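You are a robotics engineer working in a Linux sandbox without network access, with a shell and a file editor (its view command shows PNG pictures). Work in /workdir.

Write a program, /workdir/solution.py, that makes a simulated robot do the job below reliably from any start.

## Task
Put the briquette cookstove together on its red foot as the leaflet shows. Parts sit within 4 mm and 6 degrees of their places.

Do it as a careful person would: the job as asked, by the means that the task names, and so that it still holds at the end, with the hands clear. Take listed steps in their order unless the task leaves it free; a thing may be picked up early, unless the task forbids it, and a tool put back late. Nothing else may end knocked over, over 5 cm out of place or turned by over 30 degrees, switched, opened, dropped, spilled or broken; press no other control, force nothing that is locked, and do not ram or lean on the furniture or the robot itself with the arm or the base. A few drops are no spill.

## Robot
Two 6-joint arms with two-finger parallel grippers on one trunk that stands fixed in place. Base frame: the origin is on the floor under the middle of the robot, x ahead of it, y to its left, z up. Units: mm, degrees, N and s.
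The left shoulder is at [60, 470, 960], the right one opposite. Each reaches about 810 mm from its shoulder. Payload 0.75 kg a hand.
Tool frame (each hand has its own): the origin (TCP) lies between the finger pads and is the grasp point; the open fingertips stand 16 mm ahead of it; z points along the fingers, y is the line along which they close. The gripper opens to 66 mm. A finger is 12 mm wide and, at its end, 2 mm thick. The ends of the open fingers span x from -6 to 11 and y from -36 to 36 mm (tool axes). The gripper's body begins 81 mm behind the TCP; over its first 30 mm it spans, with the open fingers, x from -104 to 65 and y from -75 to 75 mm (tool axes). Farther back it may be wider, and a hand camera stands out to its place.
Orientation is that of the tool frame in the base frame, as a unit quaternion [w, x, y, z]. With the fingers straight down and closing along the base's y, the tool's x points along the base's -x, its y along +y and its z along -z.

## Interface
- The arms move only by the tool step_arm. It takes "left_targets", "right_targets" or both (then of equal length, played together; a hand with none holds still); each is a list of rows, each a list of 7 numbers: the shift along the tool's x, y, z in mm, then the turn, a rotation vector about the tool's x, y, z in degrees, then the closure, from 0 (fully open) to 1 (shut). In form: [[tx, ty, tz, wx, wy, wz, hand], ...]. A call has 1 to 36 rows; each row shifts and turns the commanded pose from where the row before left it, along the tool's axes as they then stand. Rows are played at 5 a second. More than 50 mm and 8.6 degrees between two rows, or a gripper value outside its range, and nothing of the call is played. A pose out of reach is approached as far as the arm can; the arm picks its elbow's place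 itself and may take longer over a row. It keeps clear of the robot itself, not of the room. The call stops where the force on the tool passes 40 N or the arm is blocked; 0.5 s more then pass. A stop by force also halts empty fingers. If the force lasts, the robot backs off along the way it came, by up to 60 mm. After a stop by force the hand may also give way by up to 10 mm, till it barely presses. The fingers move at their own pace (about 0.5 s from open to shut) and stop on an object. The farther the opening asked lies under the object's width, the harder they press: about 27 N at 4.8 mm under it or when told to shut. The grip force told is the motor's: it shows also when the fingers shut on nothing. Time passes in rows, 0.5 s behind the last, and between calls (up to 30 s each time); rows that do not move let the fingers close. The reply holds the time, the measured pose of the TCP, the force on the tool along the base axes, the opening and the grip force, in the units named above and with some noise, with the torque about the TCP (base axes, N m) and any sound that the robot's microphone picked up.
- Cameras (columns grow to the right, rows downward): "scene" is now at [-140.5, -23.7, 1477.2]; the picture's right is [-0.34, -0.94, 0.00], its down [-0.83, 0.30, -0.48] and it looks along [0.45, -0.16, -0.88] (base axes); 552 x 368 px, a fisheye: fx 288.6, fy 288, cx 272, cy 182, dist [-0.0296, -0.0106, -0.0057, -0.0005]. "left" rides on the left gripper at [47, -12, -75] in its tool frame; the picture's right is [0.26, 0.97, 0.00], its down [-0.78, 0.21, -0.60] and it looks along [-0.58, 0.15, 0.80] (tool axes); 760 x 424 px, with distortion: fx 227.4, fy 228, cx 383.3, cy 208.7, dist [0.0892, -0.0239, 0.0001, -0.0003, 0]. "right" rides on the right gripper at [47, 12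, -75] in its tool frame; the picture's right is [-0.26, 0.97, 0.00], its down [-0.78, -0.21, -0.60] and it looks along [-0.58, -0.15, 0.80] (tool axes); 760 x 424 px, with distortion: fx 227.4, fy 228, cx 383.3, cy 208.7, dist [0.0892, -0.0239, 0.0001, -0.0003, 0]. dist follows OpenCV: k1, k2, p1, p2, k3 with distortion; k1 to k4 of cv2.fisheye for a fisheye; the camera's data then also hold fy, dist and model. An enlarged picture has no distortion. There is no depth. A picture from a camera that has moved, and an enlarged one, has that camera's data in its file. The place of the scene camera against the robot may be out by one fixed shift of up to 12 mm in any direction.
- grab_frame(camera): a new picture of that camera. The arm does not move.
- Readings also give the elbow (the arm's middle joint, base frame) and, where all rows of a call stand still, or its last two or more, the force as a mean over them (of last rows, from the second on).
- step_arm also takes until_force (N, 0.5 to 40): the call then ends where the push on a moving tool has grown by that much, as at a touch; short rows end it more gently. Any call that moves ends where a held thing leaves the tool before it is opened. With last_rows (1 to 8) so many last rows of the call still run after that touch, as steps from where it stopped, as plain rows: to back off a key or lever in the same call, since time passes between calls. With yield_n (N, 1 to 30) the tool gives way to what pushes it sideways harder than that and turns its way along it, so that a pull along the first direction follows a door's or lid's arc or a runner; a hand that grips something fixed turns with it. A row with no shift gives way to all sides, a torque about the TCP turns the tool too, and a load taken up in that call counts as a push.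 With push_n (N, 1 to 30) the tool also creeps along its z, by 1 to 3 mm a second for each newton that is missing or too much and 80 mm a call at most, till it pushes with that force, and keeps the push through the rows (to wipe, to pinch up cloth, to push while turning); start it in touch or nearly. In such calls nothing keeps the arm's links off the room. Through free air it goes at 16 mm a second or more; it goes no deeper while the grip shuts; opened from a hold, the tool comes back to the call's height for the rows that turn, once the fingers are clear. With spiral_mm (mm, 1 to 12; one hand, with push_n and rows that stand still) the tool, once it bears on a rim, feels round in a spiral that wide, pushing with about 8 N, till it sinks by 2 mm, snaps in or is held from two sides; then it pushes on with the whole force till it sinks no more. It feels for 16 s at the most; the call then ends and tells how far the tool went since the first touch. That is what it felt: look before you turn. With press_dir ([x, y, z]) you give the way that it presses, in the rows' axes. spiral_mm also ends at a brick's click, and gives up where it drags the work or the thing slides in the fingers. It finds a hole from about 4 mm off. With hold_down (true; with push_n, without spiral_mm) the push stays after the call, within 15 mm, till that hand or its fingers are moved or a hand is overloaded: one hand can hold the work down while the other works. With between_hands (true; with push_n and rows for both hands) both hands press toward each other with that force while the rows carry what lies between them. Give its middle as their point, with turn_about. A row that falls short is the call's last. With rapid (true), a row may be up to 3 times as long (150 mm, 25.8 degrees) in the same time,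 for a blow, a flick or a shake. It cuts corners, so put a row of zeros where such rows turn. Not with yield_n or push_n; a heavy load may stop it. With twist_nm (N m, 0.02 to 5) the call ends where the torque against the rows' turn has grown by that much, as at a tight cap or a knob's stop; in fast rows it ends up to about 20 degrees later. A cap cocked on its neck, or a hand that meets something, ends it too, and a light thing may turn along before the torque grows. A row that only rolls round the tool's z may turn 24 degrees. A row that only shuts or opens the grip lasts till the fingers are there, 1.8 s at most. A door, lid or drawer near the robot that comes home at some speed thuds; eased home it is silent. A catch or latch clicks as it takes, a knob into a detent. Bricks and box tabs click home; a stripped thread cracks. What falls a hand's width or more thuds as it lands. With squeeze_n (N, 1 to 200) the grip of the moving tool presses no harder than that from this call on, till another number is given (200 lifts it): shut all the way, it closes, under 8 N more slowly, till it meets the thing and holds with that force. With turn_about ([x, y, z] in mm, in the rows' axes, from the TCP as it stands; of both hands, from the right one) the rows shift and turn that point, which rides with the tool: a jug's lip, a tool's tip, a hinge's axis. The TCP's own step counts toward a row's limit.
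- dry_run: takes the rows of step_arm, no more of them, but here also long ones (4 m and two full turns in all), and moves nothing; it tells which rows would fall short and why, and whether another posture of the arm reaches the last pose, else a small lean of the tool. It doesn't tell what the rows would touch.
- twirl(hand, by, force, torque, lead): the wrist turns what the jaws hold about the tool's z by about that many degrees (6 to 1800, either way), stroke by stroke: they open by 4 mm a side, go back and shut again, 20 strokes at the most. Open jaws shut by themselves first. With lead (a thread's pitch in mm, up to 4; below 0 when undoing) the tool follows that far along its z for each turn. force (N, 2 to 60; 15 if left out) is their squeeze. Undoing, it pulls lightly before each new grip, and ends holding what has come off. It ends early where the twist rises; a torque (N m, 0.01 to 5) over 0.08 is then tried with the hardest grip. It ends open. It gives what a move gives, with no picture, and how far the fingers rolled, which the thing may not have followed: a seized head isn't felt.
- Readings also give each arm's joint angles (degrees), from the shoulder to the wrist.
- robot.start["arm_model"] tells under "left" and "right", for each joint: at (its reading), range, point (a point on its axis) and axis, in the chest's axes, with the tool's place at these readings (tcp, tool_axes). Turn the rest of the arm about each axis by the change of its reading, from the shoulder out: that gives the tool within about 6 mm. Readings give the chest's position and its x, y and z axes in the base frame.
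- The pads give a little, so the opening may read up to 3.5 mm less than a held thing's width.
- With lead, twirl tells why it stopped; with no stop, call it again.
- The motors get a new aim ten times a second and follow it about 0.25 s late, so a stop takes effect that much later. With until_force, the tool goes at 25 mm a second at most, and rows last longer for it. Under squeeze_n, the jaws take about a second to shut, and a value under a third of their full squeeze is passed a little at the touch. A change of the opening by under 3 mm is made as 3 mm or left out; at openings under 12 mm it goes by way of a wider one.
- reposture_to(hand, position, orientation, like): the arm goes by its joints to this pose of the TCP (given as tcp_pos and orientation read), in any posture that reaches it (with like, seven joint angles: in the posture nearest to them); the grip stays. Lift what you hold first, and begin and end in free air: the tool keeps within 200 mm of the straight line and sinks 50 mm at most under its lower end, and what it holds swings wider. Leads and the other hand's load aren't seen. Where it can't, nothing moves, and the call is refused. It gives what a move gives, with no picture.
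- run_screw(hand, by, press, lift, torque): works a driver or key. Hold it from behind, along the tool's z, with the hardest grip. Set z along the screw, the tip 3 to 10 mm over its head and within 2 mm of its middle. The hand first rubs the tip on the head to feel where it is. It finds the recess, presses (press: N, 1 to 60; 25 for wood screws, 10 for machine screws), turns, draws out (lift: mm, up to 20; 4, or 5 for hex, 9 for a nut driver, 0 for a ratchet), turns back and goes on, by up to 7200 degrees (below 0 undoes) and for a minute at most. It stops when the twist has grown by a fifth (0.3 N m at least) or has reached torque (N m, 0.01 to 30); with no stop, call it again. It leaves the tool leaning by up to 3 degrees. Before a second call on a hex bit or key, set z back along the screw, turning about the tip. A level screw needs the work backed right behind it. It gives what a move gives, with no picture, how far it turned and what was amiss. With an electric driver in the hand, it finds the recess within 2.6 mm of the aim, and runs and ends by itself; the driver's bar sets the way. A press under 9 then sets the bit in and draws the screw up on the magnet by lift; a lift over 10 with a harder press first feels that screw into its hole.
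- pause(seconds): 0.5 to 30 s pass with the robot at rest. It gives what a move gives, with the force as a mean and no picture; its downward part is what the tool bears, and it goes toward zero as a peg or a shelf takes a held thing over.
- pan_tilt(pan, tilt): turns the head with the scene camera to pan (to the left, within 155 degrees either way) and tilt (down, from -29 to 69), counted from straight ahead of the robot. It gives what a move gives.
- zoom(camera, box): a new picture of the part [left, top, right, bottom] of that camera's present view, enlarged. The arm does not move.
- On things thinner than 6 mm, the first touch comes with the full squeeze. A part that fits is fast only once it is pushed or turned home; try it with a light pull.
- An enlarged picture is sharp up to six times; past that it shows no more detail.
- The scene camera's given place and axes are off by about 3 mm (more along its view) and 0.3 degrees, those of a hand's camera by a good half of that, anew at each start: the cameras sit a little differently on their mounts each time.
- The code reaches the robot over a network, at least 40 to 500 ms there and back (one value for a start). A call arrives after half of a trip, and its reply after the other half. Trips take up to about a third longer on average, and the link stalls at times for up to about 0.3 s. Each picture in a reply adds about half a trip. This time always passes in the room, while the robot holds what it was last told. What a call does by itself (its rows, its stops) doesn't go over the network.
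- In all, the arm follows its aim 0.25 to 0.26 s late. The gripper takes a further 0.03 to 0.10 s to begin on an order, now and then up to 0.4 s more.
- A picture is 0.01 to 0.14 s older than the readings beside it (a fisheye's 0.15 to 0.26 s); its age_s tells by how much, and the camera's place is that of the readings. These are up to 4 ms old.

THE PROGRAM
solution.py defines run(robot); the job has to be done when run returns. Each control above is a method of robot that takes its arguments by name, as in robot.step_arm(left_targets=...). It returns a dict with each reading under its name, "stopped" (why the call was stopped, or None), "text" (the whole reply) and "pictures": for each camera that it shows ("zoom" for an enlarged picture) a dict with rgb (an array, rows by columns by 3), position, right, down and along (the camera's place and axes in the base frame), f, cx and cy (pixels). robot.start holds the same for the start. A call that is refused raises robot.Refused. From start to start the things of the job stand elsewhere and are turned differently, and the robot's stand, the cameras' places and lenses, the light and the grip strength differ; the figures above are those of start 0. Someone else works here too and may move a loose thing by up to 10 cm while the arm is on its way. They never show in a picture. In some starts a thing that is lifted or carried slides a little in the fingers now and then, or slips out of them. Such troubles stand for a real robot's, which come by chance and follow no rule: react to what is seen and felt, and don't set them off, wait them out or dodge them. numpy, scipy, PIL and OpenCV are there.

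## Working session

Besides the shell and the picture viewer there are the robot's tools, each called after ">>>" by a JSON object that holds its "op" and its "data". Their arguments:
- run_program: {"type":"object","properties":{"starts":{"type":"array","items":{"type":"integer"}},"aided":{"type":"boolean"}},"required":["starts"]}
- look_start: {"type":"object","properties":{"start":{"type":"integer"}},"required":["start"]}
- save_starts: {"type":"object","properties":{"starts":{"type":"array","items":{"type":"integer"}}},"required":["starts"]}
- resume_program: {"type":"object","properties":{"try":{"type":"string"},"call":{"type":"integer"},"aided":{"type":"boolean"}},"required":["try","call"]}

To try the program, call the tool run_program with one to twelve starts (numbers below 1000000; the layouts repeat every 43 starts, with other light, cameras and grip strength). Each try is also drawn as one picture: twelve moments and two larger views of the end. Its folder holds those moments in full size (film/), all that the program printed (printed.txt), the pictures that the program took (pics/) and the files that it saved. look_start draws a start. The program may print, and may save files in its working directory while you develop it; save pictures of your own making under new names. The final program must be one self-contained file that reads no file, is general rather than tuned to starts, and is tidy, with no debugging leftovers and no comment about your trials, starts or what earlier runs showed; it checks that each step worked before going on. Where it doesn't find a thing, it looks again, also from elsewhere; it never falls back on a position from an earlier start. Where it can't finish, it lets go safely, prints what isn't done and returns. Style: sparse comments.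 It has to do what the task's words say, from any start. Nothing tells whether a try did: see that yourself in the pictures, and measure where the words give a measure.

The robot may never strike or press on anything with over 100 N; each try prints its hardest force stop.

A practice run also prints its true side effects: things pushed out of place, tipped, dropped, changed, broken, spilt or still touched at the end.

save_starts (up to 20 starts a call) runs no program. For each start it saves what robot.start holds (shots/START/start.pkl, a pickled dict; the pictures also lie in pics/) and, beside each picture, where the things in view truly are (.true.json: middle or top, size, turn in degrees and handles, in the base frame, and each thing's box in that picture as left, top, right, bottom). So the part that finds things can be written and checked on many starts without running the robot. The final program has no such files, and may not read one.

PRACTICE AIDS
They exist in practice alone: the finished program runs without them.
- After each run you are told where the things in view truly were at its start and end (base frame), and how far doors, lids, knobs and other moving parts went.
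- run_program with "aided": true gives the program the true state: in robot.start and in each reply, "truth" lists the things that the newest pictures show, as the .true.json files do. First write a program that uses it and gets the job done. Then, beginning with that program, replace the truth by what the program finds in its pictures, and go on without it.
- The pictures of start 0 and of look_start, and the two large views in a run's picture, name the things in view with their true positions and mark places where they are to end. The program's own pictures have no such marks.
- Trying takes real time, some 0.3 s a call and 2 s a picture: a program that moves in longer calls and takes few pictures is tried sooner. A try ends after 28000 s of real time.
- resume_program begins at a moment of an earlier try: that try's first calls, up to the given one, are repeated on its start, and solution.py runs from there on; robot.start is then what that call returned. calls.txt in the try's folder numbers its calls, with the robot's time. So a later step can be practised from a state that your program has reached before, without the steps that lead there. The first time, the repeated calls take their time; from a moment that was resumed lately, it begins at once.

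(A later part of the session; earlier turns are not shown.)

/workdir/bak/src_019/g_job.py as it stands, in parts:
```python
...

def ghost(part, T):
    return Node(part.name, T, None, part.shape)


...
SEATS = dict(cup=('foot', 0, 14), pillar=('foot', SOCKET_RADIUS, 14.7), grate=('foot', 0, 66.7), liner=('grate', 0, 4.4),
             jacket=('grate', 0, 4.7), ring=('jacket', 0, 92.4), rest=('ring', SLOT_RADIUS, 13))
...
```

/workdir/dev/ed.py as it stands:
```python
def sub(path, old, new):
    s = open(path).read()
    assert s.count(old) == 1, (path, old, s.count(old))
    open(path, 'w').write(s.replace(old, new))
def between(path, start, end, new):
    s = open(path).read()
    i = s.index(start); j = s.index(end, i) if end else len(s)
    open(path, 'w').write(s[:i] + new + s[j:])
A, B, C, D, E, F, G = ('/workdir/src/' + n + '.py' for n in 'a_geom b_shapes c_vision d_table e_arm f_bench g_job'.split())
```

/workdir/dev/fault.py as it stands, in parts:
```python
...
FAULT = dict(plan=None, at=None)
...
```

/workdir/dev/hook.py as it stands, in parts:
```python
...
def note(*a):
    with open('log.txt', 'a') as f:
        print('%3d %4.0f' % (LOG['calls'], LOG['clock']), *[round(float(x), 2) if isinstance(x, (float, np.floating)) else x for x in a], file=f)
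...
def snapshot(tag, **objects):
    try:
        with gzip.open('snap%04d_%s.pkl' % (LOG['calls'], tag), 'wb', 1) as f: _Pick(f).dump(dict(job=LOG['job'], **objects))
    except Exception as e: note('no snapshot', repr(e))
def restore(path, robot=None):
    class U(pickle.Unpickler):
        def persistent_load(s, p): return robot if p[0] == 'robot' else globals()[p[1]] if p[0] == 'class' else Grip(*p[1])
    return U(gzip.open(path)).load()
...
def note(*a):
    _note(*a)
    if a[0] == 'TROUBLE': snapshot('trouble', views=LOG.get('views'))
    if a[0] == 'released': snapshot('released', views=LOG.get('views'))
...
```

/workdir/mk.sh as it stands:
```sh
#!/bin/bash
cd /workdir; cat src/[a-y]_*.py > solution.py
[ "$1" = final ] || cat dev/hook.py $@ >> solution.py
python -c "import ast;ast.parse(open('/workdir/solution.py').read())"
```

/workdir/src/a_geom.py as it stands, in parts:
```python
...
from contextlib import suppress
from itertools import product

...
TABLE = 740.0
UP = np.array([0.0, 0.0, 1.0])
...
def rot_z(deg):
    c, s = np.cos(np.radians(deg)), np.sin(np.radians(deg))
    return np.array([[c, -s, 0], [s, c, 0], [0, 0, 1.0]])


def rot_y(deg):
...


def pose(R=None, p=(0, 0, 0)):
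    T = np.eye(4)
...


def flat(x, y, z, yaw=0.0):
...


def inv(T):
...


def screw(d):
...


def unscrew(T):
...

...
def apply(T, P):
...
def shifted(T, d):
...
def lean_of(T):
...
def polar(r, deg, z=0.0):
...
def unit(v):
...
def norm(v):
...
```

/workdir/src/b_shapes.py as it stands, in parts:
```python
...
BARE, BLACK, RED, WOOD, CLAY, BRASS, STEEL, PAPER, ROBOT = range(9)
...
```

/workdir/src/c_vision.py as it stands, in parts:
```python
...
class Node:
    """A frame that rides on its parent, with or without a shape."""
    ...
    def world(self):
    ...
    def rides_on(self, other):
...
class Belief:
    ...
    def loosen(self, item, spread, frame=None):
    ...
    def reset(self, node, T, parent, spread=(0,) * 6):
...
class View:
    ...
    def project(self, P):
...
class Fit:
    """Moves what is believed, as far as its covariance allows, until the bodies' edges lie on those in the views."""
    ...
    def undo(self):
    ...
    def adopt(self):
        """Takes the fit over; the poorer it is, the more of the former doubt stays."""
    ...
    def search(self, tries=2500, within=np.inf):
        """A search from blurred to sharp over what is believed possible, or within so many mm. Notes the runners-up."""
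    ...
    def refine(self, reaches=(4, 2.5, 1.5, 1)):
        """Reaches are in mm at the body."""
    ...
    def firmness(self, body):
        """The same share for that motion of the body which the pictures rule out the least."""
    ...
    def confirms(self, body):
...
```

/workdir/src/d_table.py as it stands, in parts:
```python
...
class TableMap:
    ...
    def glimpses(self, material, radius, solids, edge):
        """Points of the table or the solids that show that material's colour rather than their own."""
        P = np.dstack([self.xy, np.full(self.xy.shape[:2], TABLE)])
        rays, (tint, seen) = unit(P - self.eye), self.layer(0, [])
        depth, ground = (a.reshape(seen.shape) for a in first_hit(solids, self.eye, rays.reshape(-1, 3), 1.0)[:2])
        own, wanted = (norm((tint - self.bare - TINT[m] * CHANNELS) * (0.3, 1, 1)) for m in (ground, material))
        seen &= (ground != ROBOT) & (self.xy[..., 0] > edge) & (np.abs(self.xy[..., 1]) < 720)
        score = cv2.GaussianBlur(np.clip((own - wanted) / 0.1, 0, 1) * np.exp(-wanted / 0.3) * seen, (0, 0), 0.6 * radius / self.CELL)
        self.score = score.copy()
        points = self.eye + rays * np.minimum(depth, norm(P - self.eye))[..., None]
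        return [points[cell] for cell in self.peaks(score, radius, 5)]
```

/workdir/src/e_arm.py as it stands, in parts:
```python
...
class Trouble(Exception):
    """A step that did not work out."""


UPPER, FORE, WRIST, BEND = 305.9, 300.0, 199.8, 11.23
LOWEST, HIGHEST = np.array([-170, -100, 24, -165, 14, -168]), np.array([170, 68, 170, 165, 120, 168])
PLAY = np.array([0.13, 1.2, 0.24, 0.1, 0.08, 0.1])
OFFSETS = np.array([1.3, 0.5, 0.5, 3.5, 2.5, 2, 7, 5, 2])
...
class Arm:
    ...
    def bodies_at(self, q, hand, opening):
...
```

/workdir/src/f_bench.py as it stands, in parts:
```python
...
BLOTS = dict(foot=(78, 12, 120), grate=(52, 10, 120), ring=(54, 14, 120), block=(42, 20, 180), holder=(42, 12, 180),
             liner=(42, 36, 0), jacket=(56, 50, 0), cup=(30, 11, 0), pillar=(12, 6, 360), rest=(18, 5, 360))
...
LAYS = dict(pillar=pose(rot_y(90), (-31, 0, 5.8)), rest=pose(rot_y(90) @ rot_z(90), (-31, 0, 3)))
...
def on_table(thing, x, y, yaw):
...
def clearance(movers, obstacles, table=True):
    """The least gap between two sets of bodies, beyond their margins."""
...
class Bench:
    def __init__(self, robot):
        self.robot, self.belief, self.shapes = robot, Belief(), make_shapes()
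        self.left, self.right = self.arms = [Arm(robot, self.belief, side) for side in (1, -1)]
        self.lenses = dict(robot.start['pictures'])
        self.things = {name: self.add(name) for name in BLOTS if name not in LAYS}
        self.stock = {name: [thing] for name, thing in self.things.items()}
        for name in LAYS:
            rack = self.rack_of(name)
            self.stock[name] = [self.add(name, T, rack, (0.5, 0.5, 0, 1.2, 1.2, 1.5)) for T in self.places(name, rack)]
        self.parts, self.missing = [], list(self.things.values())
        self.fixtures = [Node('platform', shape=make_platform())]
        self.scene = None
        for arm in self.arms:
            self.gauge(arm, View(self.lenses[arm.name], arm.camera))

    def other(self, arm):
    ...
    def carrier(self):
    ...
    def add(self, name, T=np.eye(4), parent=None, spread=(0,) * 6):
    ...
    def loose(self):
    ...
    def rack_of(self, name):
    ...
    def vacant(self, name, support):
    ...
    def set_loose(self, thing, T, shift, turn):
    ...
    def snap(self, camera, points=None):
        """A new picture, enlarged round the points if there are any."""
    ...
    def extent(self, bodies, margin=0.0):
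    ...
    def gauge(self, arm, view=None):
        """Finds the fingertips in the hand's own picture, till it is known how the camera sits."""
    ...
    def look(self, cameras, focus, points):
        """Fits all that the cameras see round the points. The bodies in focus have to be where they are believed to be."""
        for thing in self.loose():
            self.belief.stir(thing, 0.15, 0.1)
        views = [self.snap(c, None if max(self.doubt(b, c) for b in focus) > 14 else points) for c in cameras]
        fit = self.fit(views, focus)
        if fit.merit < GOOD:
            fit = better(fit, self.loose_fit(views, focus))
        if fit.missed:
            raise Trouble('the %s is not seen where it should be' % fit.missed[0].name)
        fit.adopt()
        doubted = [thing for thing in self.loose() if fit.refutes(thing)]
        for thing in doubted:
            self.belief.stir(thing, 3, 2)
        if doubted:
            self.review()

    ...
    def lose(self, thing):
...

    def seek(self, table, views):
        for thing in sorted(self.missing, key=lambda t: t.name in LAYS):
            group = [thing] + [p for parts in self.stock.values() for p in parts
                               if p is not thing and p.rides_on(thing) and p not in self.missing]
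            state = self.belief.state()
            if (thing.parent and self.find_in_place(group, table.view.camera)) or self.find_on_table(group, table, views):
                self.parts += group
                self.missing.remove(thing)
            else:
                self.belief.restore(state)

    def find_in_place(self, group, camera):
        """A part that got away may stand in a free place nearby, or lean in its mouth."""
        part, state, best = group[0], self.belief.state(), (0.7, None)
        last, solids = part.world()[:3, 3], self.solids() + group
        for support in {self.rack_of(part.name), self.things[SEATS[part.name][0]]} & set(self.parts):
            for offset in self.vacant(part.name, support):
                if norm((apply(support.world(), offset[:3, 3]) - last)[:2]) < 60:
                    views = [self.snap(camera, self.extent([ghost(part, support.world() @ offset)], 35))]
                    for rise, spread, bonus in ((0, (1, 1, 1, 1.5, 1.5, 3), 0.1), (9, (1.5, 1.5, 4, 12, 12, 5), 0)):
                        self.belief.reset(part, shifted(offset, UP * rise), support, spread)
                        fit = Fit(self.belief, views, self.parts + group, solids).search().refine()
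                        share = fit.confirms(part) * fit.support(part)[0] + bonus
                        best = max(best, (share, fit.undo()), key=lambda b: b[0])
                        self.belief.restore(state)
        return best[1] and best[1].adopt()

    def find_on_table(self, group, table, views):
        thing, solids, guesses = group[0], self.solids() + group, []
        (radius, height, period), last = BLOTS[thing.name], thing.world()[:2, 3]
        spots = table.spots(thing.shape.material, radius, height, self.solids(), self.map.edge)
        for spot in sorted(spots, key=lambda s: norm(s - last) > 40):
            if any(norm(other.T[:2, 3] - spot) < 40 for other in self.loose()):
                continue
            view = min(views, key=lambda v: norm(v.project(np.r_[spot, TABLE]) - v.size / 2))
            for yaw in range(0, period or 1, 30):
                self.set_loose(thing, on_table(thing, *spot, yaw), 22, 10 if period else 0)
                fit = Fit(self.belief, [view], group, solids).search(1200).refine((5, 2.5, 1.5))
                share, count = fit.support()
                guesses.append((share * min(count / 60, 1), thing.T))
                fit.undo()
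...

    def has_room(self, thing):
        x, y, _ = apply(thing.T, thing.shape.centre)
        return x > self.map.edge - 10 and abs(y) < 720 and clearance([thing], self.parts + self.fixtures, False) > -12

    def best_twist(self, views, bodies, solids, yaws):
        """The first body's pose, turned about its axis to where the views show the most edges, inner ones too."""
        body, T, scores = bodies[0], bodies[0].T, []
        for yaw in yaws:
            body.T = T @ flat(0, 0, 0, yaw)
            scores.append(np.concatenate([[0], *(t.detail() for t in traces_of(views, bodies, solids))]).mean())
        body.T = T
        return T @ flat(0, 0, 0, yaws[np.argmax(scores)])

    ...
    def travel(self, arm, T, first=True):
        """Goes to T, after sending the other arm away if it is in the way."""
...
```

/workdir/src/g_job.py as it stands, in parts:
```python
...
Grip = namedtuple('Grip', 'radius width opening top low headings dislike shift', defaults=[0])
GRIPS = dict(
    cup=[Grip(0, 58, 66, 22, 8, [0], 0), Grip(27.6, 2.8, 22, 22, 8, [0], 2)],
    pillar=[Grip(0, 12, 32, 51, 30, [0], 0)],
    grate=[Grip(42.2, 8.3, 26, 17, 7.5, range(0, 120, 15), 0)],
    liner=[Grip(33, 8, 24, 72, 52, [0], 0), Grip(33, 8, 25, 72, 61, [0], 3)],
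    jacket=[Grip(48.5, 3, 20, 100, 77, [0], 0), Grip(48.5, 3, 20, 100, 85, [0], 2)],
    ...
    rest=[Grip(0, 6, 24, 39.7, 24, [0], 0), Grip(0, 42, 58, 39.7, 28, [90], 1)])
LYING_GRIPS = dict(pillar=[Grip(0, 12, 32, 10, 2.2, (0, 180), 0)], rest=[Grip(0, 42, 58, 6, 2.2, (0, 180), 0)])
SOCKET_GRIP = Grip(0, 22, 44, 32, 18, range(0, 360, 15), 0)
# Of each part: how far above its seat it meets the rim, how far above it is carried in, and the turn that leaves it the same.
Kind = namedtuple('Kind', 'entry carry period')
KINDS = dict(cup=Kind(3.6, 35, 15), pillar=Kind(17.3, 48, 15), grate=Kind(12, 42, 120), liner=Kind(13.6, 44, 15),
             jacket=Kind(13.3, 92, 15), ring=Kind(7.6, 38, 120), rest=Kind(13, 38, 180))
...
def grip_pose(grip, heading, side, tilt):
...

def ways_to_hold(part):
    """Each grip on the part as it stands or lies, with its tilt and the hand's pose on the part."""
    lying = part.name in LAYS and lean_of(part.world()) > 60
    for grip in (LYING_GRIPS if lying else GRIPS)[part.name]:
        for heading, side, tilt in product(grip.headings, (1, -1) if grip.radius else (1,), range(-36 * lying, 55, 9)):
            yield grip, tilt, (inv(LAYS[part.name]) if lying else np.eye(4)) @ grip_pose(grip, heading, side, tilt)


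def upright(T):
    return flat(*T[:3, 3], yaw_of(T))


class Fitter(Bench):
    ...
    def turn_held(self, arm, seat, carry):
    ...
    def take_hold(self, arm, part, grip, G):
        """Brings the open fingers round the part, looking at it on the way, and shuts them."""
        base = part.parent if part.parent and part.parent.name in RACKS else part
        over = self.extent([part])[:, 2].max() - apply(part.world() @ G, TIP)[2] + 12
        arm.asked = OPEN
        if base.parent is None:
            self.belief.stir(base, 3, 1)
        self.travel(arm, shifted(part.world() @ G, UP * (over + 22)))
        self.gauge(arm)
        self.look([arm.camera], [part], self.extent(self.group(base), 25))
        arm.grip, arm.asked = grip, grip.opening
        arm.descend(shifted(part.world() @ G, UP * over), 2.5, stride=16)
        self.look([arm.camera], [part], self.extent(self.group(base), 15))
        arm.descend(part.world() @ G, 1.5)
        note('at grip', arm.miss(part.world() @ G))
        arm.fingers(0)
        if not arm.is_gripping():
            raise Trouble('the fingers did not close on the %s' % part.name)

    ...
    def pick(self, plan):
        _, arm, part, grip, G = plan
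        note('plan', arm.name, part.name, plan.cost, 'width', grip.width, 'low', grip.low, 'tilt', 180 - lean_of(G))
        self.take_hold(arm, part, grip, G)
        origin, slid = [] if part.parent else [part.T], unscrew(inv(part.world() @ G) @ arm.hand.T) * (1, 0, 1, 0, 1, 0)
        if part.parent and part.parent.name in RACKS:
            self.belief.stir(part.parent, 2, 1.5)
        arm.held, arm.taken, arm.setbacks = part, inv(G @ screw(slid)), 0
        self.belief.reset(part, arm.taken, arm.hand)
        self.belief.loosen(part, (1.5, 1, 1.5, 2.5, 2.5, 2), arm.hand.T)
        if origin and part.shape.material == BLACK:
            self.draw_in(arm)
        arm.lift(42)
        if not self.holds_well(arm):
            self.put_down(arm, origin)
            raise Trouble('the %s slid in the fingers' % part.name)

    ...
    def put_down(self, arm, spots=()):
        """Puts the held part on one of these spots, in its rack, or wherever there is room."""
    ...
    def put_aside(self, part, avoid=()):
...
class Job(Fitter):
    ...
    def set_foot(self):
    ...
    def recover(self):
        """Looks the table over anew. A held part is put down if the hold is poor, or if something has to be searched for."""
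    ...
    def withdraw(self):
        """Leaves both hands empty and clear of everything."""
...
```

```bash
cd /workdir && cat > /tmp/e.py <<'EOF'
exec(open('/workdir/dev/ed.py').read())
sub(A, 'from itertools import product', 'from itertools import chain, product')
between(F, '    def seek(self, table, views):', '    def has_room(', '''    def seek(self, table, views):
        """Takes the best guess for each missing thing. A place where a closer look did not find it counts less."""
        for thing in sorted(self.missing, key=lambda t: t.name in LAYS):
            group = [thing] + [p for parts in self.stock.values() for p in parts
                               if p is not thing and p.rides_on(thing) and p not in self.missing]
            state, best = self.belief.state(), (0.62 if thing.name in LAYS else 0.55, None)
            for fit, handicap in chain(self.guess_places(group, table), self.guess_spots(group, table, views), self.guess_falls(group, table)):
                handicap += 0.15 * sum(norm(middle_of(thing) - place) < 15 for place in self.dead_ends)
                share = fit.confirms(thing) * self.has_room(thing) * fit.support(thing)[0] - handicap
                note('find', thing.name, middle_of(thing), lean_of(thing.world()), share, handicap, fit.support(thing)[1], fit.firmness(thing))
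                best = max(best, (share, fit.undo()), key=lambda b: b[0])
                self.belief.restore(state)
                if share > 0.85:
                    break
            if best[1]:
                best[1].adopt()
                self.parts += group
                self.missing.remove(thing)

    def guess_places(self, group, table):
        """A part that got away may stand in a free place nearby, or lean in its mouth."""
        part, solids = group[0], self.solids() + group
        supports = {self.rack_of(part.name), self.things[SEATS[part.name][0]]} & set(self.parts) if part.parent else ()
        for support in supports:
            for offset in self.vacant(part.name, support):
                if norm((apply(support.world(), offset[:3, 3]) - middle_of(part))[:2]) < 60:
                    views = [self.snap(table.view.camera, self.extent([ghost(part, support.world() @ offset)], 35))]
                    for rise, spread, handicap in ((0, (1, 1, 1, 1.5, 1.5, 3), -0.05), (9, (1.5, 1.5, 4, 12, 12, 5), 0.05)):
                        self.belief.reset(part, shifted(offset, UP * rise), support, spread)
                        yield Fit(self.belief, views, self.parts + group, solids).search().refine(), handicap

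    def rough_guess(self, views, group):
        fit = Fit(self.belief, views, group, self.solids() + group).search(1200).refine((5, 2.5, 1.5))
        (share, count), T = fit.support(), group[0].T
        fit.undo()
        return share * min(count / 60, 1), T

    def close_fit(self, views, group):
        thing, solids, period = group[0], self.solids() + group, BLOTS[group[0].name][2]
        Fit(self.belief, views, group, solids).search(1200).refine((4, 2))
        if period == 120:
            thing.T = self.best_twist(views, [thing], solids, range(-60, 60, 3))
        if len(group) > 1:
            thing.T = self.best_twist(views, group, solids, range(0, 360, period or 360))
        return Fit(self.belief, views, group, solids).refine()

    def guess_spots(self, group, table, views):
        """Where the thing may stand or lie flat on the bare table."""
        thing, guesses, state = group[0], [], self.belief.state()
        (radius, height, period), last = BLOTS[thing.name], thing.world()[:2, 3]
        spots = table.spots(thing.shape.material, radius, height, self.solids(), self.map.edge)
        for spot in sorted(spots, key=lambda s: norm(s - last) > 40):
            if all(norm(other.T[:2, 3] - spot) > 40 for other in self.loose()):
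                view = min(views, key=lambda v: norm(v.project(np.r_[spot, TABLE]) - v.size / 2))
                for yaw in range(0, period or 1, 30):
                    self.set_loose(thing, on_table(thing, *spot, yaw), 22, 10 if period else 0)
                    guesses.append(self.rough_guess([view], group))
                if max(share for share, _ in guesses) > 0.75:
                    break
        self.belief.restore(state)
        for _, T in sorted(guesses, key=lambda g: -g[0])[:3]:
            self.set_loose(thing, T, 5, 3 if period else 0)
            yield self.close_fit([self.snap(table.view.camera, self.extent(group, 15))], group), 0

    def guess_falls(self, group, table):
        """A part that has been lifted may have fallen so that it lies or leans on other things."""
        def put(T, shift, turn):
            self.belief.reset(part, T, None)
            self.belief.loosen(part, (shift, shift, shift, turn, turn, turn * rolls), T @ pose(p=part.shape.centre))

        part = group[0]
        if part not in self.lifted:
            return
        rolls = KINDS[part.name].period > 15
        for point in table.glimpses(part.shape.material, BLOTS[part.name][0], self.solids(), self.map.edge):
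            views, guesses = [self.snap(table.view.camera, point + np.vstack([np.eye(3), -np.eye(3)]) * (part.shape.radius + 30))], []
            for R in stances(part):
                T = pose(R, point - R @ part.shape.centre)
                while clearance([ghost(part, T)], self.parts) < -2:
                    T = shifted(T, 3 * unit(table.eye - point))
                put(T, 9, 12)
                guesses.append(self.rough_guess(views, group))
            for _, T in sorted(guesses, key=lambda g: -g[0])[:2]:
                put(T, 4, 6)
                yield self.close_fit(views, group), 0.06

''')
between(F, '    def has_room(', '    def best_twist(', '''    def has_room(self, thing):
        x, y, _ = middle_of(thing)
        inside = x > self.map.edge - 10 and abs(y) < 720
        return bool(thing.parent) or (inside and clearance([thing], self.parts + self.fixtures, False) > -12)

''')
sub(F, '''def ghost(part, T):''', '''def stances(part):
    """The turns in which a part may have come to rest after a fall."""
    lay, pitches = (LAYS[part.name][:3, :3], (0, -35, 35)) if part.name in LAYS else (np.eye(3), (0,))
    return [rot_z(yaw) @ rot_y(pitch) @ lay for yaw in range(0, BLOTS[part.name][2] or 1, 30) for pitch in pitches]


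def middle_of(body):
    return apply(body.world(), body.shape.centre)


def ghost(part, T):''')
sub(F, '''        self.parts, self.missing = [], list(self.things.values())
''', '''        self.parts, self.missing, self.lifted, self.dead_ends = [], list(self.things.values()), set(), []
''')
sub(D, "        self.score = score.copy()\n", "")
between(G, 'def ways_to_hold(part):', 'def upright(T):', '''def ways_to_hold(part):
    """Each grip on the part as it stands, leans or lies, with its tilt and the hand's pose on the part."""
    lean = lean_of(part.world())
    grips = [(grip, np.eye(4)) for grip in GRIPS[part.name] if lean < 70]
    if lean > 20:
        grips += [(grip, inv(LAYS[part.name])) for grip in LYING_GRIPS.get(part.name, [])]
    for grip, frame in grips:
        for heading, side, tilt in product(grip.headings, (1, -1) if grip.radius else (1,), range(-36 * (lean > 10), 55, 9)):
            yield grip, tilt, frame @ grip_pose(grip, heading, side, tilt)


''')
sub(G, '''LYING_GRIPS = dict(pillar=[Grip(0, 12, 32, 10, 2.2, (0, 180), 0)], rest=[Grip(0, 42, 58, 6, 2.2, (0, 180), 0)])''',
'''LYING_GRIPS = dict(
    pillar=[Grip(0, 12, 32, 10, 2.2, (0, 180), 0), Grip(0, 12, 21, 10, 2.2, (0, 180), 2), Grip(0, 12, 24, 10, 2.2, (0, 180), 3, 14),
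            Grip(0, 12, 24, 10, 2.2, (0, 180), 3, -14)],
    rest=[Grip(0, 42, 58, 6, 2.2, (0, 180), 0), Grip(0, 42, 51, 6, 2.2, (0, 180), 2)])''')
sub(G, '''        self.gauge(arm)
        self.look([arm.camera], [part], self.extent(self.group(base), 25))
''', '''        self.gauge(arm)
        try:
            self.look([arm.camera], [part], self.extent(self.group(base), 25))
        except Unseen:
            self.dead_ends.append(middle_of(part))
            self.lose(part)
            raise
        if clearance(arm.bodies_at(arm.q, Node('hand', part.world() @ G), grip.opening)[:3], [p for p in self.parts if p is not part]) < -3:
            raise Trouble('there is no room for the fingers at the %s' % part.name)
''')
sub(G, '''        arm.held, arm.taken, arm.setbacks = part, inv(G @ screw(slid)), 0
''', '''        arm.held, arm.taken, arm.setbacks = part, inv(G @ screw(slid)), 0
        self.lifted.add(part)
''')
sub(G, "origin, slid = [] if part.parent else [part.T],", "origin, slid = [] if part.parent or part in self.lifted else [part.T],")
sub(G, "        if origin and part.shape.material == BLACK:", "        if not seated and part.shape.material == BLACK:")
sub(G, "        self.take_hold(arm, part, grip, G)\n        origin,", "        self.take_hold(arm, part, grip, G)\n        seated = part.parent is not None\n        origin,")
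sub(F, "            raise Trouble('the %s is not seen where it should be' % fit.missed[0].name)", "            raise Unseen('the %s is not seen where it should be' % fit.missed[0].name)")
sub(E, '''    """A step that did not work out."""
''', '''    """A step that did not work out."""


class Unseen(Trouble):
    """A thing is not where it was believed to be."""
''')
EOF
python /tmp/e.py; grep -n "origin" src/g_job.py
```

```text
145:        origin, slid = [] if part.parent or part in self.lifted else [part.T], unscrew(inv(part.world() @ G) @ arm.hand.T) * (1, 0, 1, 0, 1, 0)
156:            self.put_down(arm, origin)
```

```bash
cd /workdir && cat > /tmp/e.py <<'EOF'
exec(open('/workdir/dev/ed.py').read())
sub(G, "        seated = part.parent is not None\n", "")
sub(G, "        origin, slid = [] if part.parent or part in self.lifted else [part.T], unscrew(inv(part.world() @ G) @ arm.hand.T) * (1, 0, 1, 0, 1, 0)\n",
"""        origin = [part.T] if not part.parent and lean_of(part.T) < 3 and part.T[2, 3] < TABLE + 3 else []
        slid = unscrew(inv(part.world() @ G) @ arm.hand.T) * (1, 0, 1, 0, 1, 0)
""")
sub(G, "        if not seated and part.shape.material == BLACK:", "        if origin and part.shape.material == BLACK:")
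EOF
python /tmp/e.py
cat > dev/drill.py <<'EOF'


# ---- practice only: lets parts fall and has them found and put back
def _run(robot):
    s = robot.start; rng = np.random.default_rng(int(abs(s['left_tcp_pos'][0] * 1000 + s['right_tcp_pos'][1] * 37)) + SALT)
    FAULT['plan'] = []
    job = Job(robot); job.recover()
    for _ in range(3):
        try: job.set_foot(); break
        except Trouble as e: note('TROUBLE', e); job.recover()
    results = []
    for name in DRILL:
        height = dict(cup=14, pillar=15, grate=67, liner=71, jacket=71, ring=163, rest=176)[name]
        seat = flat(*(job.foot.T[:3, 3] + polar(SEATS[name][1], rng.uniform(360), height)), rng.uniform(360))
        parts = [p for p in job.stock[name] if p in job.parts and (name not in LAYS or p.parent)]
        if not parts: continue
        part = None
        try:
            plan = job.plan([parts[rng.integers(len(parts))]], seat, KINDS[name].carry)
            if not plan.arm: continue
            part = plan.part
            job.pick(plan); arm = plan.arm
            turn = job.turn_held(arm, seat, KINDS[name].carry)[1]
            FAULT['at'] = (arm, rng.uniform() ** POWER)
            job.travel(arm, shifted(seat @ turn, UP * KINDS[name].carry) @ inv(part.T))
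        except (Trouble, TypeError) as e: note('TROUBLE', e)
        FAULT['at'] = None; done = False; trouble = True
        for k in range(5):
            try:
                if trouble: job.recover()
                trouble = False
                rack = job.rack_of(name)
                if job.carrier(): job.put_down(job.carrier())
                elif rack:
                    plan = min((job.plan([part], rack.world() @ T, KINDS[name].carry) for T in job.vacant(name, rack) or [part.T]), key=lambda p: p.cost)
                    if plan.arm: job.pick(plan); job.put_down(plan.arm)
                    else: job.put_aside(part, [job.foot])
                else: job.put_aside(part, [job.foot])
                if part.parent is rack: done = True; break
            except Trouble as e:
                note('TROUBLE', e); trouble = True
                if 'not to be found' in str(e) and k: break
        note('RESULT', name, done, k); results.append((name, done, k))
        if not done:
            job.withdraw(); job.missing = []
            if part in job.parts: job.parts.remove(part)
            job.stock[name].remove(part)
    print(results)
DRILL, POWER, SALT = ['rest', 'pillar', 'rest', 'pillar', 'rest', 'cup', 'grate'], 1.6, 1
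_seek = Bench.seek
def _kept_seek(self, table, views):
    if self.lifted and self.missing: snapshot('seek', table=table, views=views)
    return _seek(self, table, views)
Bench.seek = _kept_seek
EOF
./mk.sh dev/fault.py dev/drill.py && python dev/smoke.py 2>&1 | tail -5; cat dev/smoke.py | head -30
```

```text
right [ 10.8  -1.5 100.3   1.   82.9  17.1] 0.007308918942862722 0
right [ 16.8  21.   69.5   1.   91.2 -36.9] 0.034016686582533734 0
[('platform', array([0., 0., 0., 0., 0., 0.])), ('leaflet', array([733.7,  68.2, 740. ,   0. ,   0. ,  -6. ]))] 268.0
[('foot', np.True_), ('grate', np.True_), ('ring', np.True_), ('block', np.True_), ('holder', np.True_), ('liner', np.True_), ('jacket', np.True_)]
(np.float64(0.2681246436777368), <<run_path>.Arm object at 0x7f8c9c19d1d0>, <<run_path>.Node object at 0x7f8c9c19d090>)
exec(open('/workdir/dev/load.py').read())
note = print
job = fresh('/workdir/runs/024_start62/' + sorted(f for f in os.listdir('/workdir/runs/024_start62') if 'trouble' in f)[0])['job']
for arm in job.arms:
    for x, y, h in LOOKOUTS:
        T = tool((x, y * arm.side, 1020), h * arm.side, 0); print(arm.name, arm.joints_for(T), arm.strain(T), job.route(arm, T)[0])
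print([(f.name, unscrew(f.T)) for f in job.fixtures], job.map.edge)
print([(p.name, job.has_room(p)) for p in job.loose()])
print(job.choose_part('pillar')[:3])
```

>>> {"op": "run_program", "data": {"starts": [44,46,53,55,57,63], "aided": true}}

```text
start 44: the program ran to its end; ended at 25 s after 18 calls; force stops 0; side effects: none; picture: runs/030_start44/film.png
truly, at the start (base frame, mm): stove foot middle [428.0, -20.0, 756.0], turned -97.0 degrees; ash cup middle [632.0, -66.0, 751.0], turned -164.0 degrees; pillar middle [362.0, 294.0, 778.0], turned -81.0 degrees; pillar middle [370.0, 246.0, 778.0], turned -81.0 degrees; pillar middle [377.0, 199.0, 778.0], turned -81.0 degrees; grate middle [513.0, 180.0, 749.0], turned -133.0 degrees; clay liner middle [538.0, 375.0, 776.0], turned 83.0 degrees; stove jacket middle [563.0, -244.0, 790.0], turned 17.0 degrees; top ring middle [586.0, -450.0, 755.0], turned -82.0 degrees; pot rest middle [356.0, -244.0, 770.0], turned -107.0 degrees; pot rest middle [342.0, -290.0, 770.0], turned -107.0 degrees; pot rest middle [328.0, -336.0, 770.0], turned -107.0 degrees; pillar block middle [370.0, 246.0, 753.0], turned -81.0 degrees; slotted holder middle [342.0, -290.0, 751.0], turned -107.0 degrees
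truly, at the end (base frame, mm): stove foot middle [428.0, -20.0, 756.0], turned -97.0 degrees; ash cup middle [632.0, -66.0, 751.0], turned -164.0 degrees; pillar middle [362.0, 294.0, 778.0], turned -81.0 degrees; pillar middle [370.0, 246.0, 778.0], turned -81.0 degrees; pillar middle [377.0, 199.0, 778.0], turned -81.0 degrees; grate middle [513.0, 180.0, 749.0], turned -133.0 degrees; clay liner middle [538.0, 375.0, 776.0], turned 83.0 degrees; stove jacket middle [563.0, -244.0, 790.0], turned 17.0 degrees; top ring middle [586.0, -450.0, 755.0], turned -82.0 degrees; pot rest middle [342.0, -290.0, 770.0], turned -107.0 degrees; pot rest middle [328.0, -336.0, 770.0], turned -107.0 degrees; slotted holder middle [342.0, -290.0, 751.0], turned -107.0 degrees
EXC ValueError: high - low < 0

start 46: the program ran to its end; ended at 108 s after 82 calls; force stops 0; side effects: none; picture: runs/030_start46/film.png
truly, at the start (base frame, mm): stove foot middle [545.0, 59.0, 756.0], turned -102.0 degrees; ash cup middle [289.0, 39.0, 751.0], turned 130.0 degrees; pillar middle [364.0, 476.0, 778.0], turned -86.0 degrees; pillar middle [367.0, 428.0, 778.0], turned -86.0 degrees; pillar middle [370.0, 380.0, 778.0], turned -86.0 degrees; grate middle [503.0, 291.0, 749.0], turned 74.0 degrees; clay liner middle [506.0, 435.0, 776.0], turned -57.0 degrees; stove jacket middle [472.0, -160.0, 790.0], turned 71.0 degrees; top ring middle [493.0, -437.0, 755.0], turned 171.0 degrees; pot rest middle [353.0, -127.0, 770.0], turned -88.0 degrees; pot rest middle [354.0, -175.0, 770.0], turned -88.0 degrees; pot rest middle [356.0, -222.0, 770.0], turned -88.0 degrees; pillar block middle [367.0, 428.0, 753.0], turned -86.0 degrees; slotted holder middle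 [354.0, -175.0, 751.0], turned -88.0 degrees
truly, at the end (base frame, mm): stove foot middle [417.0, -6.0, 756.0], turned -99.0 degrees; ash cup middle [289.0, 39.0, 751.0], turned 130.0 degrees; grate middle [503.0, 291.0, 749.0], turned 74.0 degrees; clay liner middle [506.0, 435.0, 776.0], turned -57.0 degrees; stove jacket middle [472.0, -160.0, 790.0], turned 71.0 degrees; top ring middle [493.0, -437.0, 755.0], turned 171.0 degrees; pot rest middle [353.0, -127.0, 770.0], turned -88.0 degrees; pot rest middle [354.0, -175.0, 770.0], turned -88.0 degrees; pot rest middle [356.0, -222.0, 770.0], turned -88.0 degrees; slotted holder middle [354.0, -175.0, 751.0], turned -88.0 degrees; leaflet middle [794.0, 132.0, 873.0], turned -98.0 degrees
EXC ValueError: high - low < 0

start 53: the program ran to its end; ended at 25 s after 18 calls; force stops 0; side effects: none; picture: runs/030_start53/film.png
truly, at the start (base frame, mm): stove foot middle [439.0, -50.0, 756.0], turned -8.0 degrees; ash cup middle [631.0, -72.0, 751.0], turned -24.0 degrees; pillar middle [370.0, 319.0, 778.0], turned -82.0 degrees; pillar middle [377.0, 272.0, 778.0], turned -82.0 degrees; pillar middle [383.0, 224.0, 778.0], turned -82.0 degrees; grate middle [561.0, 174.0, 749.0], turned 45.0 degrees; clay liner middle [627.0, 339.0, 776.0], turned 84.0 degrees; stove jacket middle [527.0, -228.0, 790.0], turned 111.0 degrees; top ring middle [531.0, -411.0, 755.0], turned 94.0 degrees; pot rest middle [400.0, -226.0, 770.0], turned -97.0 degrees; pot rest middle [393.0, -274.0, 770.0], turned -97.0 degrees; pot rest middle [387.0, -321.0, 770.0], turned -97.0 degrees; pillar block middle [377.0, 272.0, 753.0], turned -82.0 degrees; slotted holder middle [393.0, -274.0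, 751.0], turned -97.0 degrees
truly, at the end (base frame, mm): stove foot middle [439.0, -50.0, 756.0], turned -8.0 degrees; ash cup middle [631.0, -72.0, 751.0], turned -24.0 degrees; pillar middle [370.0, 319.0, 778.0], turned -82.0 degrees; pillar middle [377.0, 272.0, 778.0], turned -82.0 degrees; pillar middle [383.0, 224.0, 778.0], turned -82.0 degrees; grate middle [561.0, 174.0, 749.0], turned 45.0 degrees; clay liner middle [627.0, 339.0, 776.0], turned 84.0 degrees; stove jacket middle [527.0, -228.0, 790.0], turned 111.0 degrees; top ring middle [531.0, -411.0, 755.0], turned 94.0 degrees; pot rest middle [400.0, -226.0, 770.0], turned -97.0 degrees; pot rest middle [393.0, -274.0, 770.0], turned -97.0 degrees; pot rest middle [387.0, -321.0, 770.0], turned -97.0 degrees; pillar block middle [377.0, 272.0, 753.0], turned -82.0 degrees; slotted holder middle [393.0, -274.0, 751.0], turned -97.0 degrees
EXC ValueError: high - low < 0

start 55: the program ran to its end; ended at 172 s after 133 calls; force stops 0; side effects: none; picture: runs/030_start55/film.png
truly, at the start (base frame, mm): stove foot middle [568.0, -68.0, 756.0], turned 109.0 degrees; ash cup middle [386.0, -53.0, 751.0], turned 169.0 degrees; pillar middle [409.0, 308.0, 778.0], turned -92.0 degrees; pillar middle [407.0, 260.0, 778.0], turned -92.0 degrees; pillar middle [405.0, 212.0, 778.0], turned -92.0 degrees; grate middle [542.0, 165.0, 749.0], turned -100.0 degrees; clay liner middle [395.0, 61.0, 776.0], turned 111.0 degrees; stove jacket middle [636.0, -277.0, 790.0], turned 142.0 degrees; top ring middle [587.0, -482.0, 755.0], turned 112.0 degrees; pot rest middle [417.0, -274.0, 770.0], turned -72.0 degrees; pot rest middle [432.0, -319.0, 770.0], turned -72.0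 degrees; pot rest middle [447.0, -365.0, 770.0], turned -72.0 degrees; pillar block middle [407.0, 260.0, 753.0], turned -92.0 degrees; slotted holder middle [432.0, -319.0, 751.0], turned -72.0 degrees
truly, at the end (base frame, mm): stove foot middle [421.0, -32.0, 756.0], turned 71.0 degrees; ash cup middle [506.0, -248.0, 751.0], turned 151.0 degrees; pillar middle [405.0, 212.0, 778.0], turned -92.0 degrees; grate middle [542.0, 165.0, 749.0], turned -100.0 degrees; clay liner middle [541.0, 318.0, 776.0], turned 140.0 degrees; stove jacket middle [636.0, -277.0, 790.0], turned 142.0 degrees; top ring middle [587.0, -482.0, 755.0], turned 112.0 degrees; pot rest middle [417.0, -274.0, 770.0], turned -72.0 degrees; pot rest middle [432.0, -319.0, 770.0], turned -72.0 degrees; pot rest middle [447.0, -365.0, 770.0], turned -72.0 degrees; pillar block middle [407.0, 260.0, 753.0], turned -92.0 degrees; slotted holder middle [432.0, -319.0, 751.0], turned -72.0 degrees
EXC ValueError: high - low < 0

start 57: the program ran to its end; ended at 57 s after 60 calls; force stops 0; side effects: none; picture: runs/030_start57/film.png
truly, at the start (base frame, mm): stove foot middle [408.0, -105.0, 756.0], turned -91.0 degrees; ash cup middle [595.0, 243.0, 751.0], turned -53.0 degrees; pillar middle [364.0, 326.0, 778.0], turned -104.0 degrees; pillar middle [352.0, 279.0, 778.0], turned -104.0 degrees; pillar middle [341.0, 233.0, 778.0], turned -104.0 degrees; grate middle [565.0, 81.0, 749.0], turned 32.0 degrees; clay liner middle [464.0, 349.0, 776.0], turned 75.0 degrees; stove jacket middle [584.0, -221.0, 790.0], turned 88.0 degrees; top ring middle [430.0, -557.0, 755.0], turned 169.0 degrees; pot rest middle [447.0, -304.0, 770.0], turned -125.0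 degrees; pot rest middle [420.0, -344.0, 770.0], turned -125.0 degrees; pot rest middle [392.0, -383.0, 770.0], turned -125.0 degrees; pillar block middle [352.0, 279.0, 753.0], turned -104.0 degrees; slotted holder middle [420.0, -344.0, 751.0], turned -125.0 degrees
truly, at the end (base frame, mm): stove foot middle [371.0, -55.0, 756.0], turned -91.0 degrees; ash cup middle [595.0, 243.0, 751.0], turned -53.0 degrees; pillar middle [364.0, 326.0, 778.0], turned -104.0 degrees; pillar middle [352.0, 279.0, 778.0], turned -104.0 degrees; pillar middle [341.0, 233.0, 778.0], turned -104.0 degrees; grate middle [565.0, 81.0, 749.0], turned 32.0 degrees; clay liner middle [464.0, 349.0, 776.0], turned 75.0 degrees; stove jacket middle [584.0, -221.0, 790.0], turned 88.0 degrees; top ring middle [430.0, -557.0, 755.0], turned 169.0 degrees; pot rest middle [447.0, -304.0, 770.0], turned -125.0 degrees; pot rest middle [420.0, -344.0, 770.0], turned -125.0 degrees; pot rest middle [392.0, -383.0, 770.0], turned -125.0 degrees; pillar block middle [352.0, 279.0, 753.0], turned -104.0 degrees; slotted holder middle [420.0, -344.0, 751.0], turned -125.0 degrees
EXC ValueError: high - low < 0

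start 63: the program ran to its end; ended at 207 s after 164 calls; force stops 0; side effects: none; picture: runs/030_start63/film.png
truly, at the start (base frame, mm): stove foot middle [542.0, -112.0, 756.0], turned -76.0 degrees; ash cup middle [388.0, -127.0, 751.0], turned 164.0 degrees; pillar middle [496.0, 325.0, 778.0], turned -53.0 degrees; pillar middle [525.0, 287.0, 778.0], turned -53.0 degrees; pillar middle [555.0, 249.0, 778.0], turned -53.0 degrees; grate middle [429.0, 79.0, 749.0], turned -79.0 degrees; clay liner middle [582.0, 123.0, 776.0], turned -4.0 degrees; stove jacket middle [664.0, -318.0, 790.0], turned -157.0 degrees; top ring middle [700.0, -485.0, 755.0], turned 74.0 degrees; pot rest middle [497.0, -268.0, 770.0], turned -76.0 degrees; pot rest middle [509.0, -315.0, 770.0], turned -76.0 degrees; pot rest middle [520.0, -361.0, 770.0], turned -76.0 degrees; pillar block middle [525.0, 287.0, 753.0], turned -53.0 degrees; slotted holder middle [509.0, -315.0, 751.0], turned -76.0 degrees
truly, at the end (base frame, mm): stove foot middle [416.0, -24.0, 756.0], turned -72.0 degrees; ash cup middle [391.0, -270.0, 751.0], turned 150.0 degrees; pillar middle [496.0, 325.0, 778.0], turned -53.0 degrees; pillar middle [525.0, 287.0, 778.0], turned -53.0 degrees; pillar middle [555.0, 249.0, 778.0], turned -53.0 degrees; grate middle [429.0, 199.0, 749.0], turned -125.0 degrees; clay liner middle [582.0, 123.0, 776.0], turned -4.0 degrees; stove jacket middle [664.0, -318.0, 790.0], turned -157.0 degrees; top ring middle [700.0, -485.0, 755.0], turned 74.0 degrees; pillar block middle [525.0, 287.0, 753.0], turned -53.0 degrees; slotted holder middle [509.0, -315.0, 751.0], turned -76.0 degrees
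EXC ValueError: high - low < 0
```

```bash
cd /workdir && sed -i 's/rng.uniform(360)/rng.uniform(0, 360)/g' dev/drill.py && ./mk.sh dev/fault.py dev/drill.py && rm -rf runs/030_*
```

```text
(no output)
```

>>> {"op": "run_program", "data": {"starts": [44,46,53,57], "aided": true}}

```text
start 44: the program ran to its end; ended at 1048 s after 621 calls; force stops 0; side effects: none; picture: runs/031_start44/film.png
truly, at the start (base frame, mm): stove foot middle [428.0, -20.0, 756.0], turned -97.0 degrees; ash cup middle [632.0, -66.0, 751.0], turned -164.0 degrees; pillar middle [362.0, 294.0, 778.0], turned -81.0 degrees; pillar middle [370.0, 246.0, 778.0], turned -81.0 degrees; pillar middle [377.0, 199.0, 778.0], turned -81.0 degrees; grate middle [513.0, 180.0, 749.0], turned -133.0 degrees; clay liner middle [538.0, 375.0, 776.0], turned 83.0 degrees; stove jacket middle [563.0, -244.0, 790.0], turned 17.0 degrees; top ring middle [586.0, -450.0, 755.0], turned -82.0 degrees; pot rest middle [356.0, -244.0, 770.0], turned -107.0 degrees; pot rest middle [342.0, -290.0, 770.0], turned -107.0 degrees; pot rest middle [328.0, -336.0, 770.0], turned -107.0 degrees; pillar block middle [370.0, 246.0, 753.0], turned -81.0 degrees; slotted holder middle [342.0, -290.0, 751.0], turned -107.0 degrees
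truly, at the end (base frame, mm): stove foot middle [428.0, -20.0, 756.0], turned -97.0 degrees; ash cup middle [469.0, -331.0, 751.0], turned 144.0 degrees; pillar middle [408.0, 476.0, 746.0], turned 93.0 degrees; pillar middle [371.0, 247.0, 778.0], turned -82.0 degrees; pillar middle [378.0, 199.0, 778.0], turned -82.0 degrees; grate middle [416.0, 444.0, 757.0], turned -92.0 degrees; clay liner middle [538.0, 375.0, 776.0], turned 83.0 degrees; stove jacket middle [563.0, -244.0, 790.0], turned 17.0 degrees; top ring middle [586.0, -450.0, 755.0], turned -82.0 degrees; pot rest middle [343.0, 26.0, 767.0], turned 64.0 degrees; pillar block middle [371.0, 247.0, 753.0], turned -82.0 degrees; slotted holder middle [342.0, -290.0, 751.0], turned -107.0 degrees
[('rest', False, 4), ('pillar', True, 0), ('rest', True, 0), ('pillar', False, 4), ('rest', False, 4), ('cup', True, 0), ('grate', True, 0)]

start 46: the program ran to its end; ended at 618 s after 396 calls; force stops 0; side effects: cs pan is still touched; picture: runs/031_start46/film.png
truly, at the start (base frame, mm): stove foot middle [545.0, 59.0, 756.0], turned -102.0 degrees; ash cup middle [289.0, 39.0, 751.0], turned 130.0 degrees; pillar middle [364.0, 476.0, 778.0], turned -86.0 degrees; pillar middle [367.0, 428.0, 778.0], turned -86.0 degrees; pillar middle [370.0, 380.0, 778.0], turned -86.0 degrees; grate middle [503.0, 291.0, 749.0], turned 74.0 degrees; clay liner middle [506.0, 435.0, 776.0], turned -57.0 degrees; stove jacket middle [472.0, -160.0, 790.0], turned 71.0 degrees; top ring middle [493.0, -437.0, 755.0], turned 171.0 degrees; pot rest middle [353.0, -127.0, 770.0], turned -88.0 degrees; pot rest middle [354.0, -175.0, 770.0], turned -88.0 degrees; pot rest middle [356.0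, -222.0, 770.0], turned -88.0 degrees; pillar block middle [367.0, 428.0, 753.0], turned -86.0 degrees; slotted holder middle [354.0, -175.0, 751.0], turned -88.0 degrees
truly, at the end (base frame, mm): stove foot middle [413.0, -9.0, 756.0], turned -110.0 degrees; ash cup middle [291.0, 38.0, 791.0], turned 129.0 degrees; pillar middle [363.0, 476.0, 778.0], turned -87.0 degrees; pillar middle [366.0, 429.0, 778.0], turned -86.0 degrees; pillar middle [369.0, 381.0, 778.0], turned -112.0 degrees; grate middle [503.0, 291.0, 749.0], turned 74.0 degrees; clay liner middle [506.0, 435.0, 776.0], turned -57.0 degrees; stove jacket middle [473.0, -161.0, 790.0], turned 70.0 degrees; pot rest middle [405.0, -74.0, 774.0], turned -87.0 degrees; pot rest middle [408.0, -126.0, 743.0], turned -114.0 degrees; slotted holder middle [354.0, -174.0, 751.0], turned -89.0 degrees; pillar block middle [366.0, 429.0, 753.0], turned -86.0 degrees
EXC ValueError: matmul: Input operand 1 does not have enough dimensions (has 0, gufunc core with signature (n?,k),(k,m?)->(n?,m?) requires 1)

start 53: the program ran to its end; ended at 1126 s after 565 calls; force stops 0; side effects: cs leg1 on the floor; cs rest1 was dropped, not set down; cs rest2 was dropped, not set down; picture: runs/031_start53/film.png
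truly, at the start (base frame, mm): stove foot middle [439.0, -50.0, 756.0], turned -8.0 degrees; ash cup middle [631.0, -72.0, 751.0], turned -24.0 degrees; pillar middle [370.0, 319.0, 778.0], turned -82.0 degrees; pillar middle [377.0, 272.0, 778.0], turned -82.0 degrees; pillar middle [383.0, 224.0, 778.0], turned -82.0 degrees; grate middle [561.0, 174.0, 749.0], turned 45.0 degrees; clay liner middle [627.0, 339.0, 776.0], turned 84.0 degrees; stove jacket middle [527.0, -228.0, 790.0], turned 111.0 degrees; top ring middle [531.0, -411.0, 755.0], turned 94.0 degrees; pot rest middle [400.0, -226.0, 770.0], turned -97.0 degrees; pot rest middle [393.0, -274.0, 770.0], turned -97.0 degrees; pot rest middle [387.0, -321.0, 770.0], turned -97.0 degrees; pillar block middle [377.0, 272.0, 753.0], turned -82.0 degrees; slotted holder middle [393.0, -274.0, 751.0], turned -97.0 degrees
truly, at the end (base frame, mm): stove foot middle [439.0, -50.0, 756.0], turned -8.0 degrees; ash cup middle [398.0, -431.0, 751.0], turned 13.0 degrees; pillar middle [373.0, 319.0, 778.0], turned -69.0 degrees; pillar middle [384.0, 224.0, 778.0], turned -83.0 degrees; grate middle [520.0, 262.0, 749.0], turned 6.0 degrees; clay liner middle [627.0, 339.0, 776.0], turned 84.0 degrees; stove jacket middle [527.0, -228.0, 790.0], turned 111.0 degrees; top ring middle [531.0, -411.0, 755.0], turned 94.0 degrees; pillar block middle [379.0, 272.0, 753.0], turned -83.0 degrees
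[('rest', True, 0), ('pillar', True, 0), ('rest', False, 4), ('pillar', False, 4), ('rest', False, 4), ('cup', True, 0), ('grate', True, 0)]

start 57: the program ran to its end; ended at 1180 s after 696 calls; force stops 0; side effects: none; picture: runs/031_start57/film.png
truly, at the start (base frame, mm): stove foot middle [408.0, -105.0, 756.0], turned -91.0 degrees; ash cup middle [595.0, 243.0, 751.0], turned -53.0 degrees; pillar middle [364.0, 326.0, 778.0], turned -104.0 degrees; pillar middle [352.0, 279.0, 778.0], turned -104.0 degrees; pillar middle [341.0, 233.0, 778.0], turned -104.0 degrees; grate middle [565.0, 81.0, 749.0], turned 32.0 degrees; clay liner middle [464.0, 349.0, 776.0], turned 75.0 degrees; stove jacket middle [584.0, -221.0, 790.0], turned 88.0 degrees; top ring middle [430.0, -557.0, 755.0], turned 169.0 degrees; pot rest middle [447.0, -304.0, 770.0], turned -125.0 degrees; pot rest middle [420.0, -344.0, 770.0], turned -125.0 degrees; pot rest middle [392.0, -383.0, 770.0], turned -125.0 degrees; pillar block middle [352.0, 279.0, 753.0], turned -104.0 degrees; slotted holder middle [420.0, -344.0, 751.0], turned -125.0 degrees
truly, at the end (base frame, mm): stove foot middle [370.0, -53.0, 756.0], turned -92.0 degrees; ash cup middle [469.0, 26.0, 751.0], turned -84.0 degrees; pillar middle [465.0, 301.0, 746.0], turned -108.0 degrees; pillar middle [413.0, -61.0, 760.0], turned 2.0 degrees; grate middle [551.0, -412.0, 749.0], turned 36.0 degrees; clay liner middle [464.0, 349.0, 776.0], turned 75.0 degrees; stove jacket middle [584.0, -221.0, 790.0], turned 88.0 degrees; top ring middle [430.0, -557.0, 755.0], turned 169.0 degrees; pot rest middle [371.0, -88.0, 761.0], turned -93.0 degrees; pot rest middle [414.0, -294.0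, 761.0], turned -109.0 degrees; pot rest middle [408.0, -369.0, 770.0], turned -124.0 degrees; slotted holder middle [415.0, -353.0, 751.0], turned -127.0 degrees; leaflet middle [793.0, -209.0, 873.0], turned -94.0 degrees; pillar block middle [353.0, 279.0, 753.0], turned -103.0 degrees
[('rest', False, 4), ('pillar', False, 4), ('rest', False, 4), ('pillar', False, 4), ('rest', False, 4), ('cup', False, 1), ('grate', True, 0)]
```

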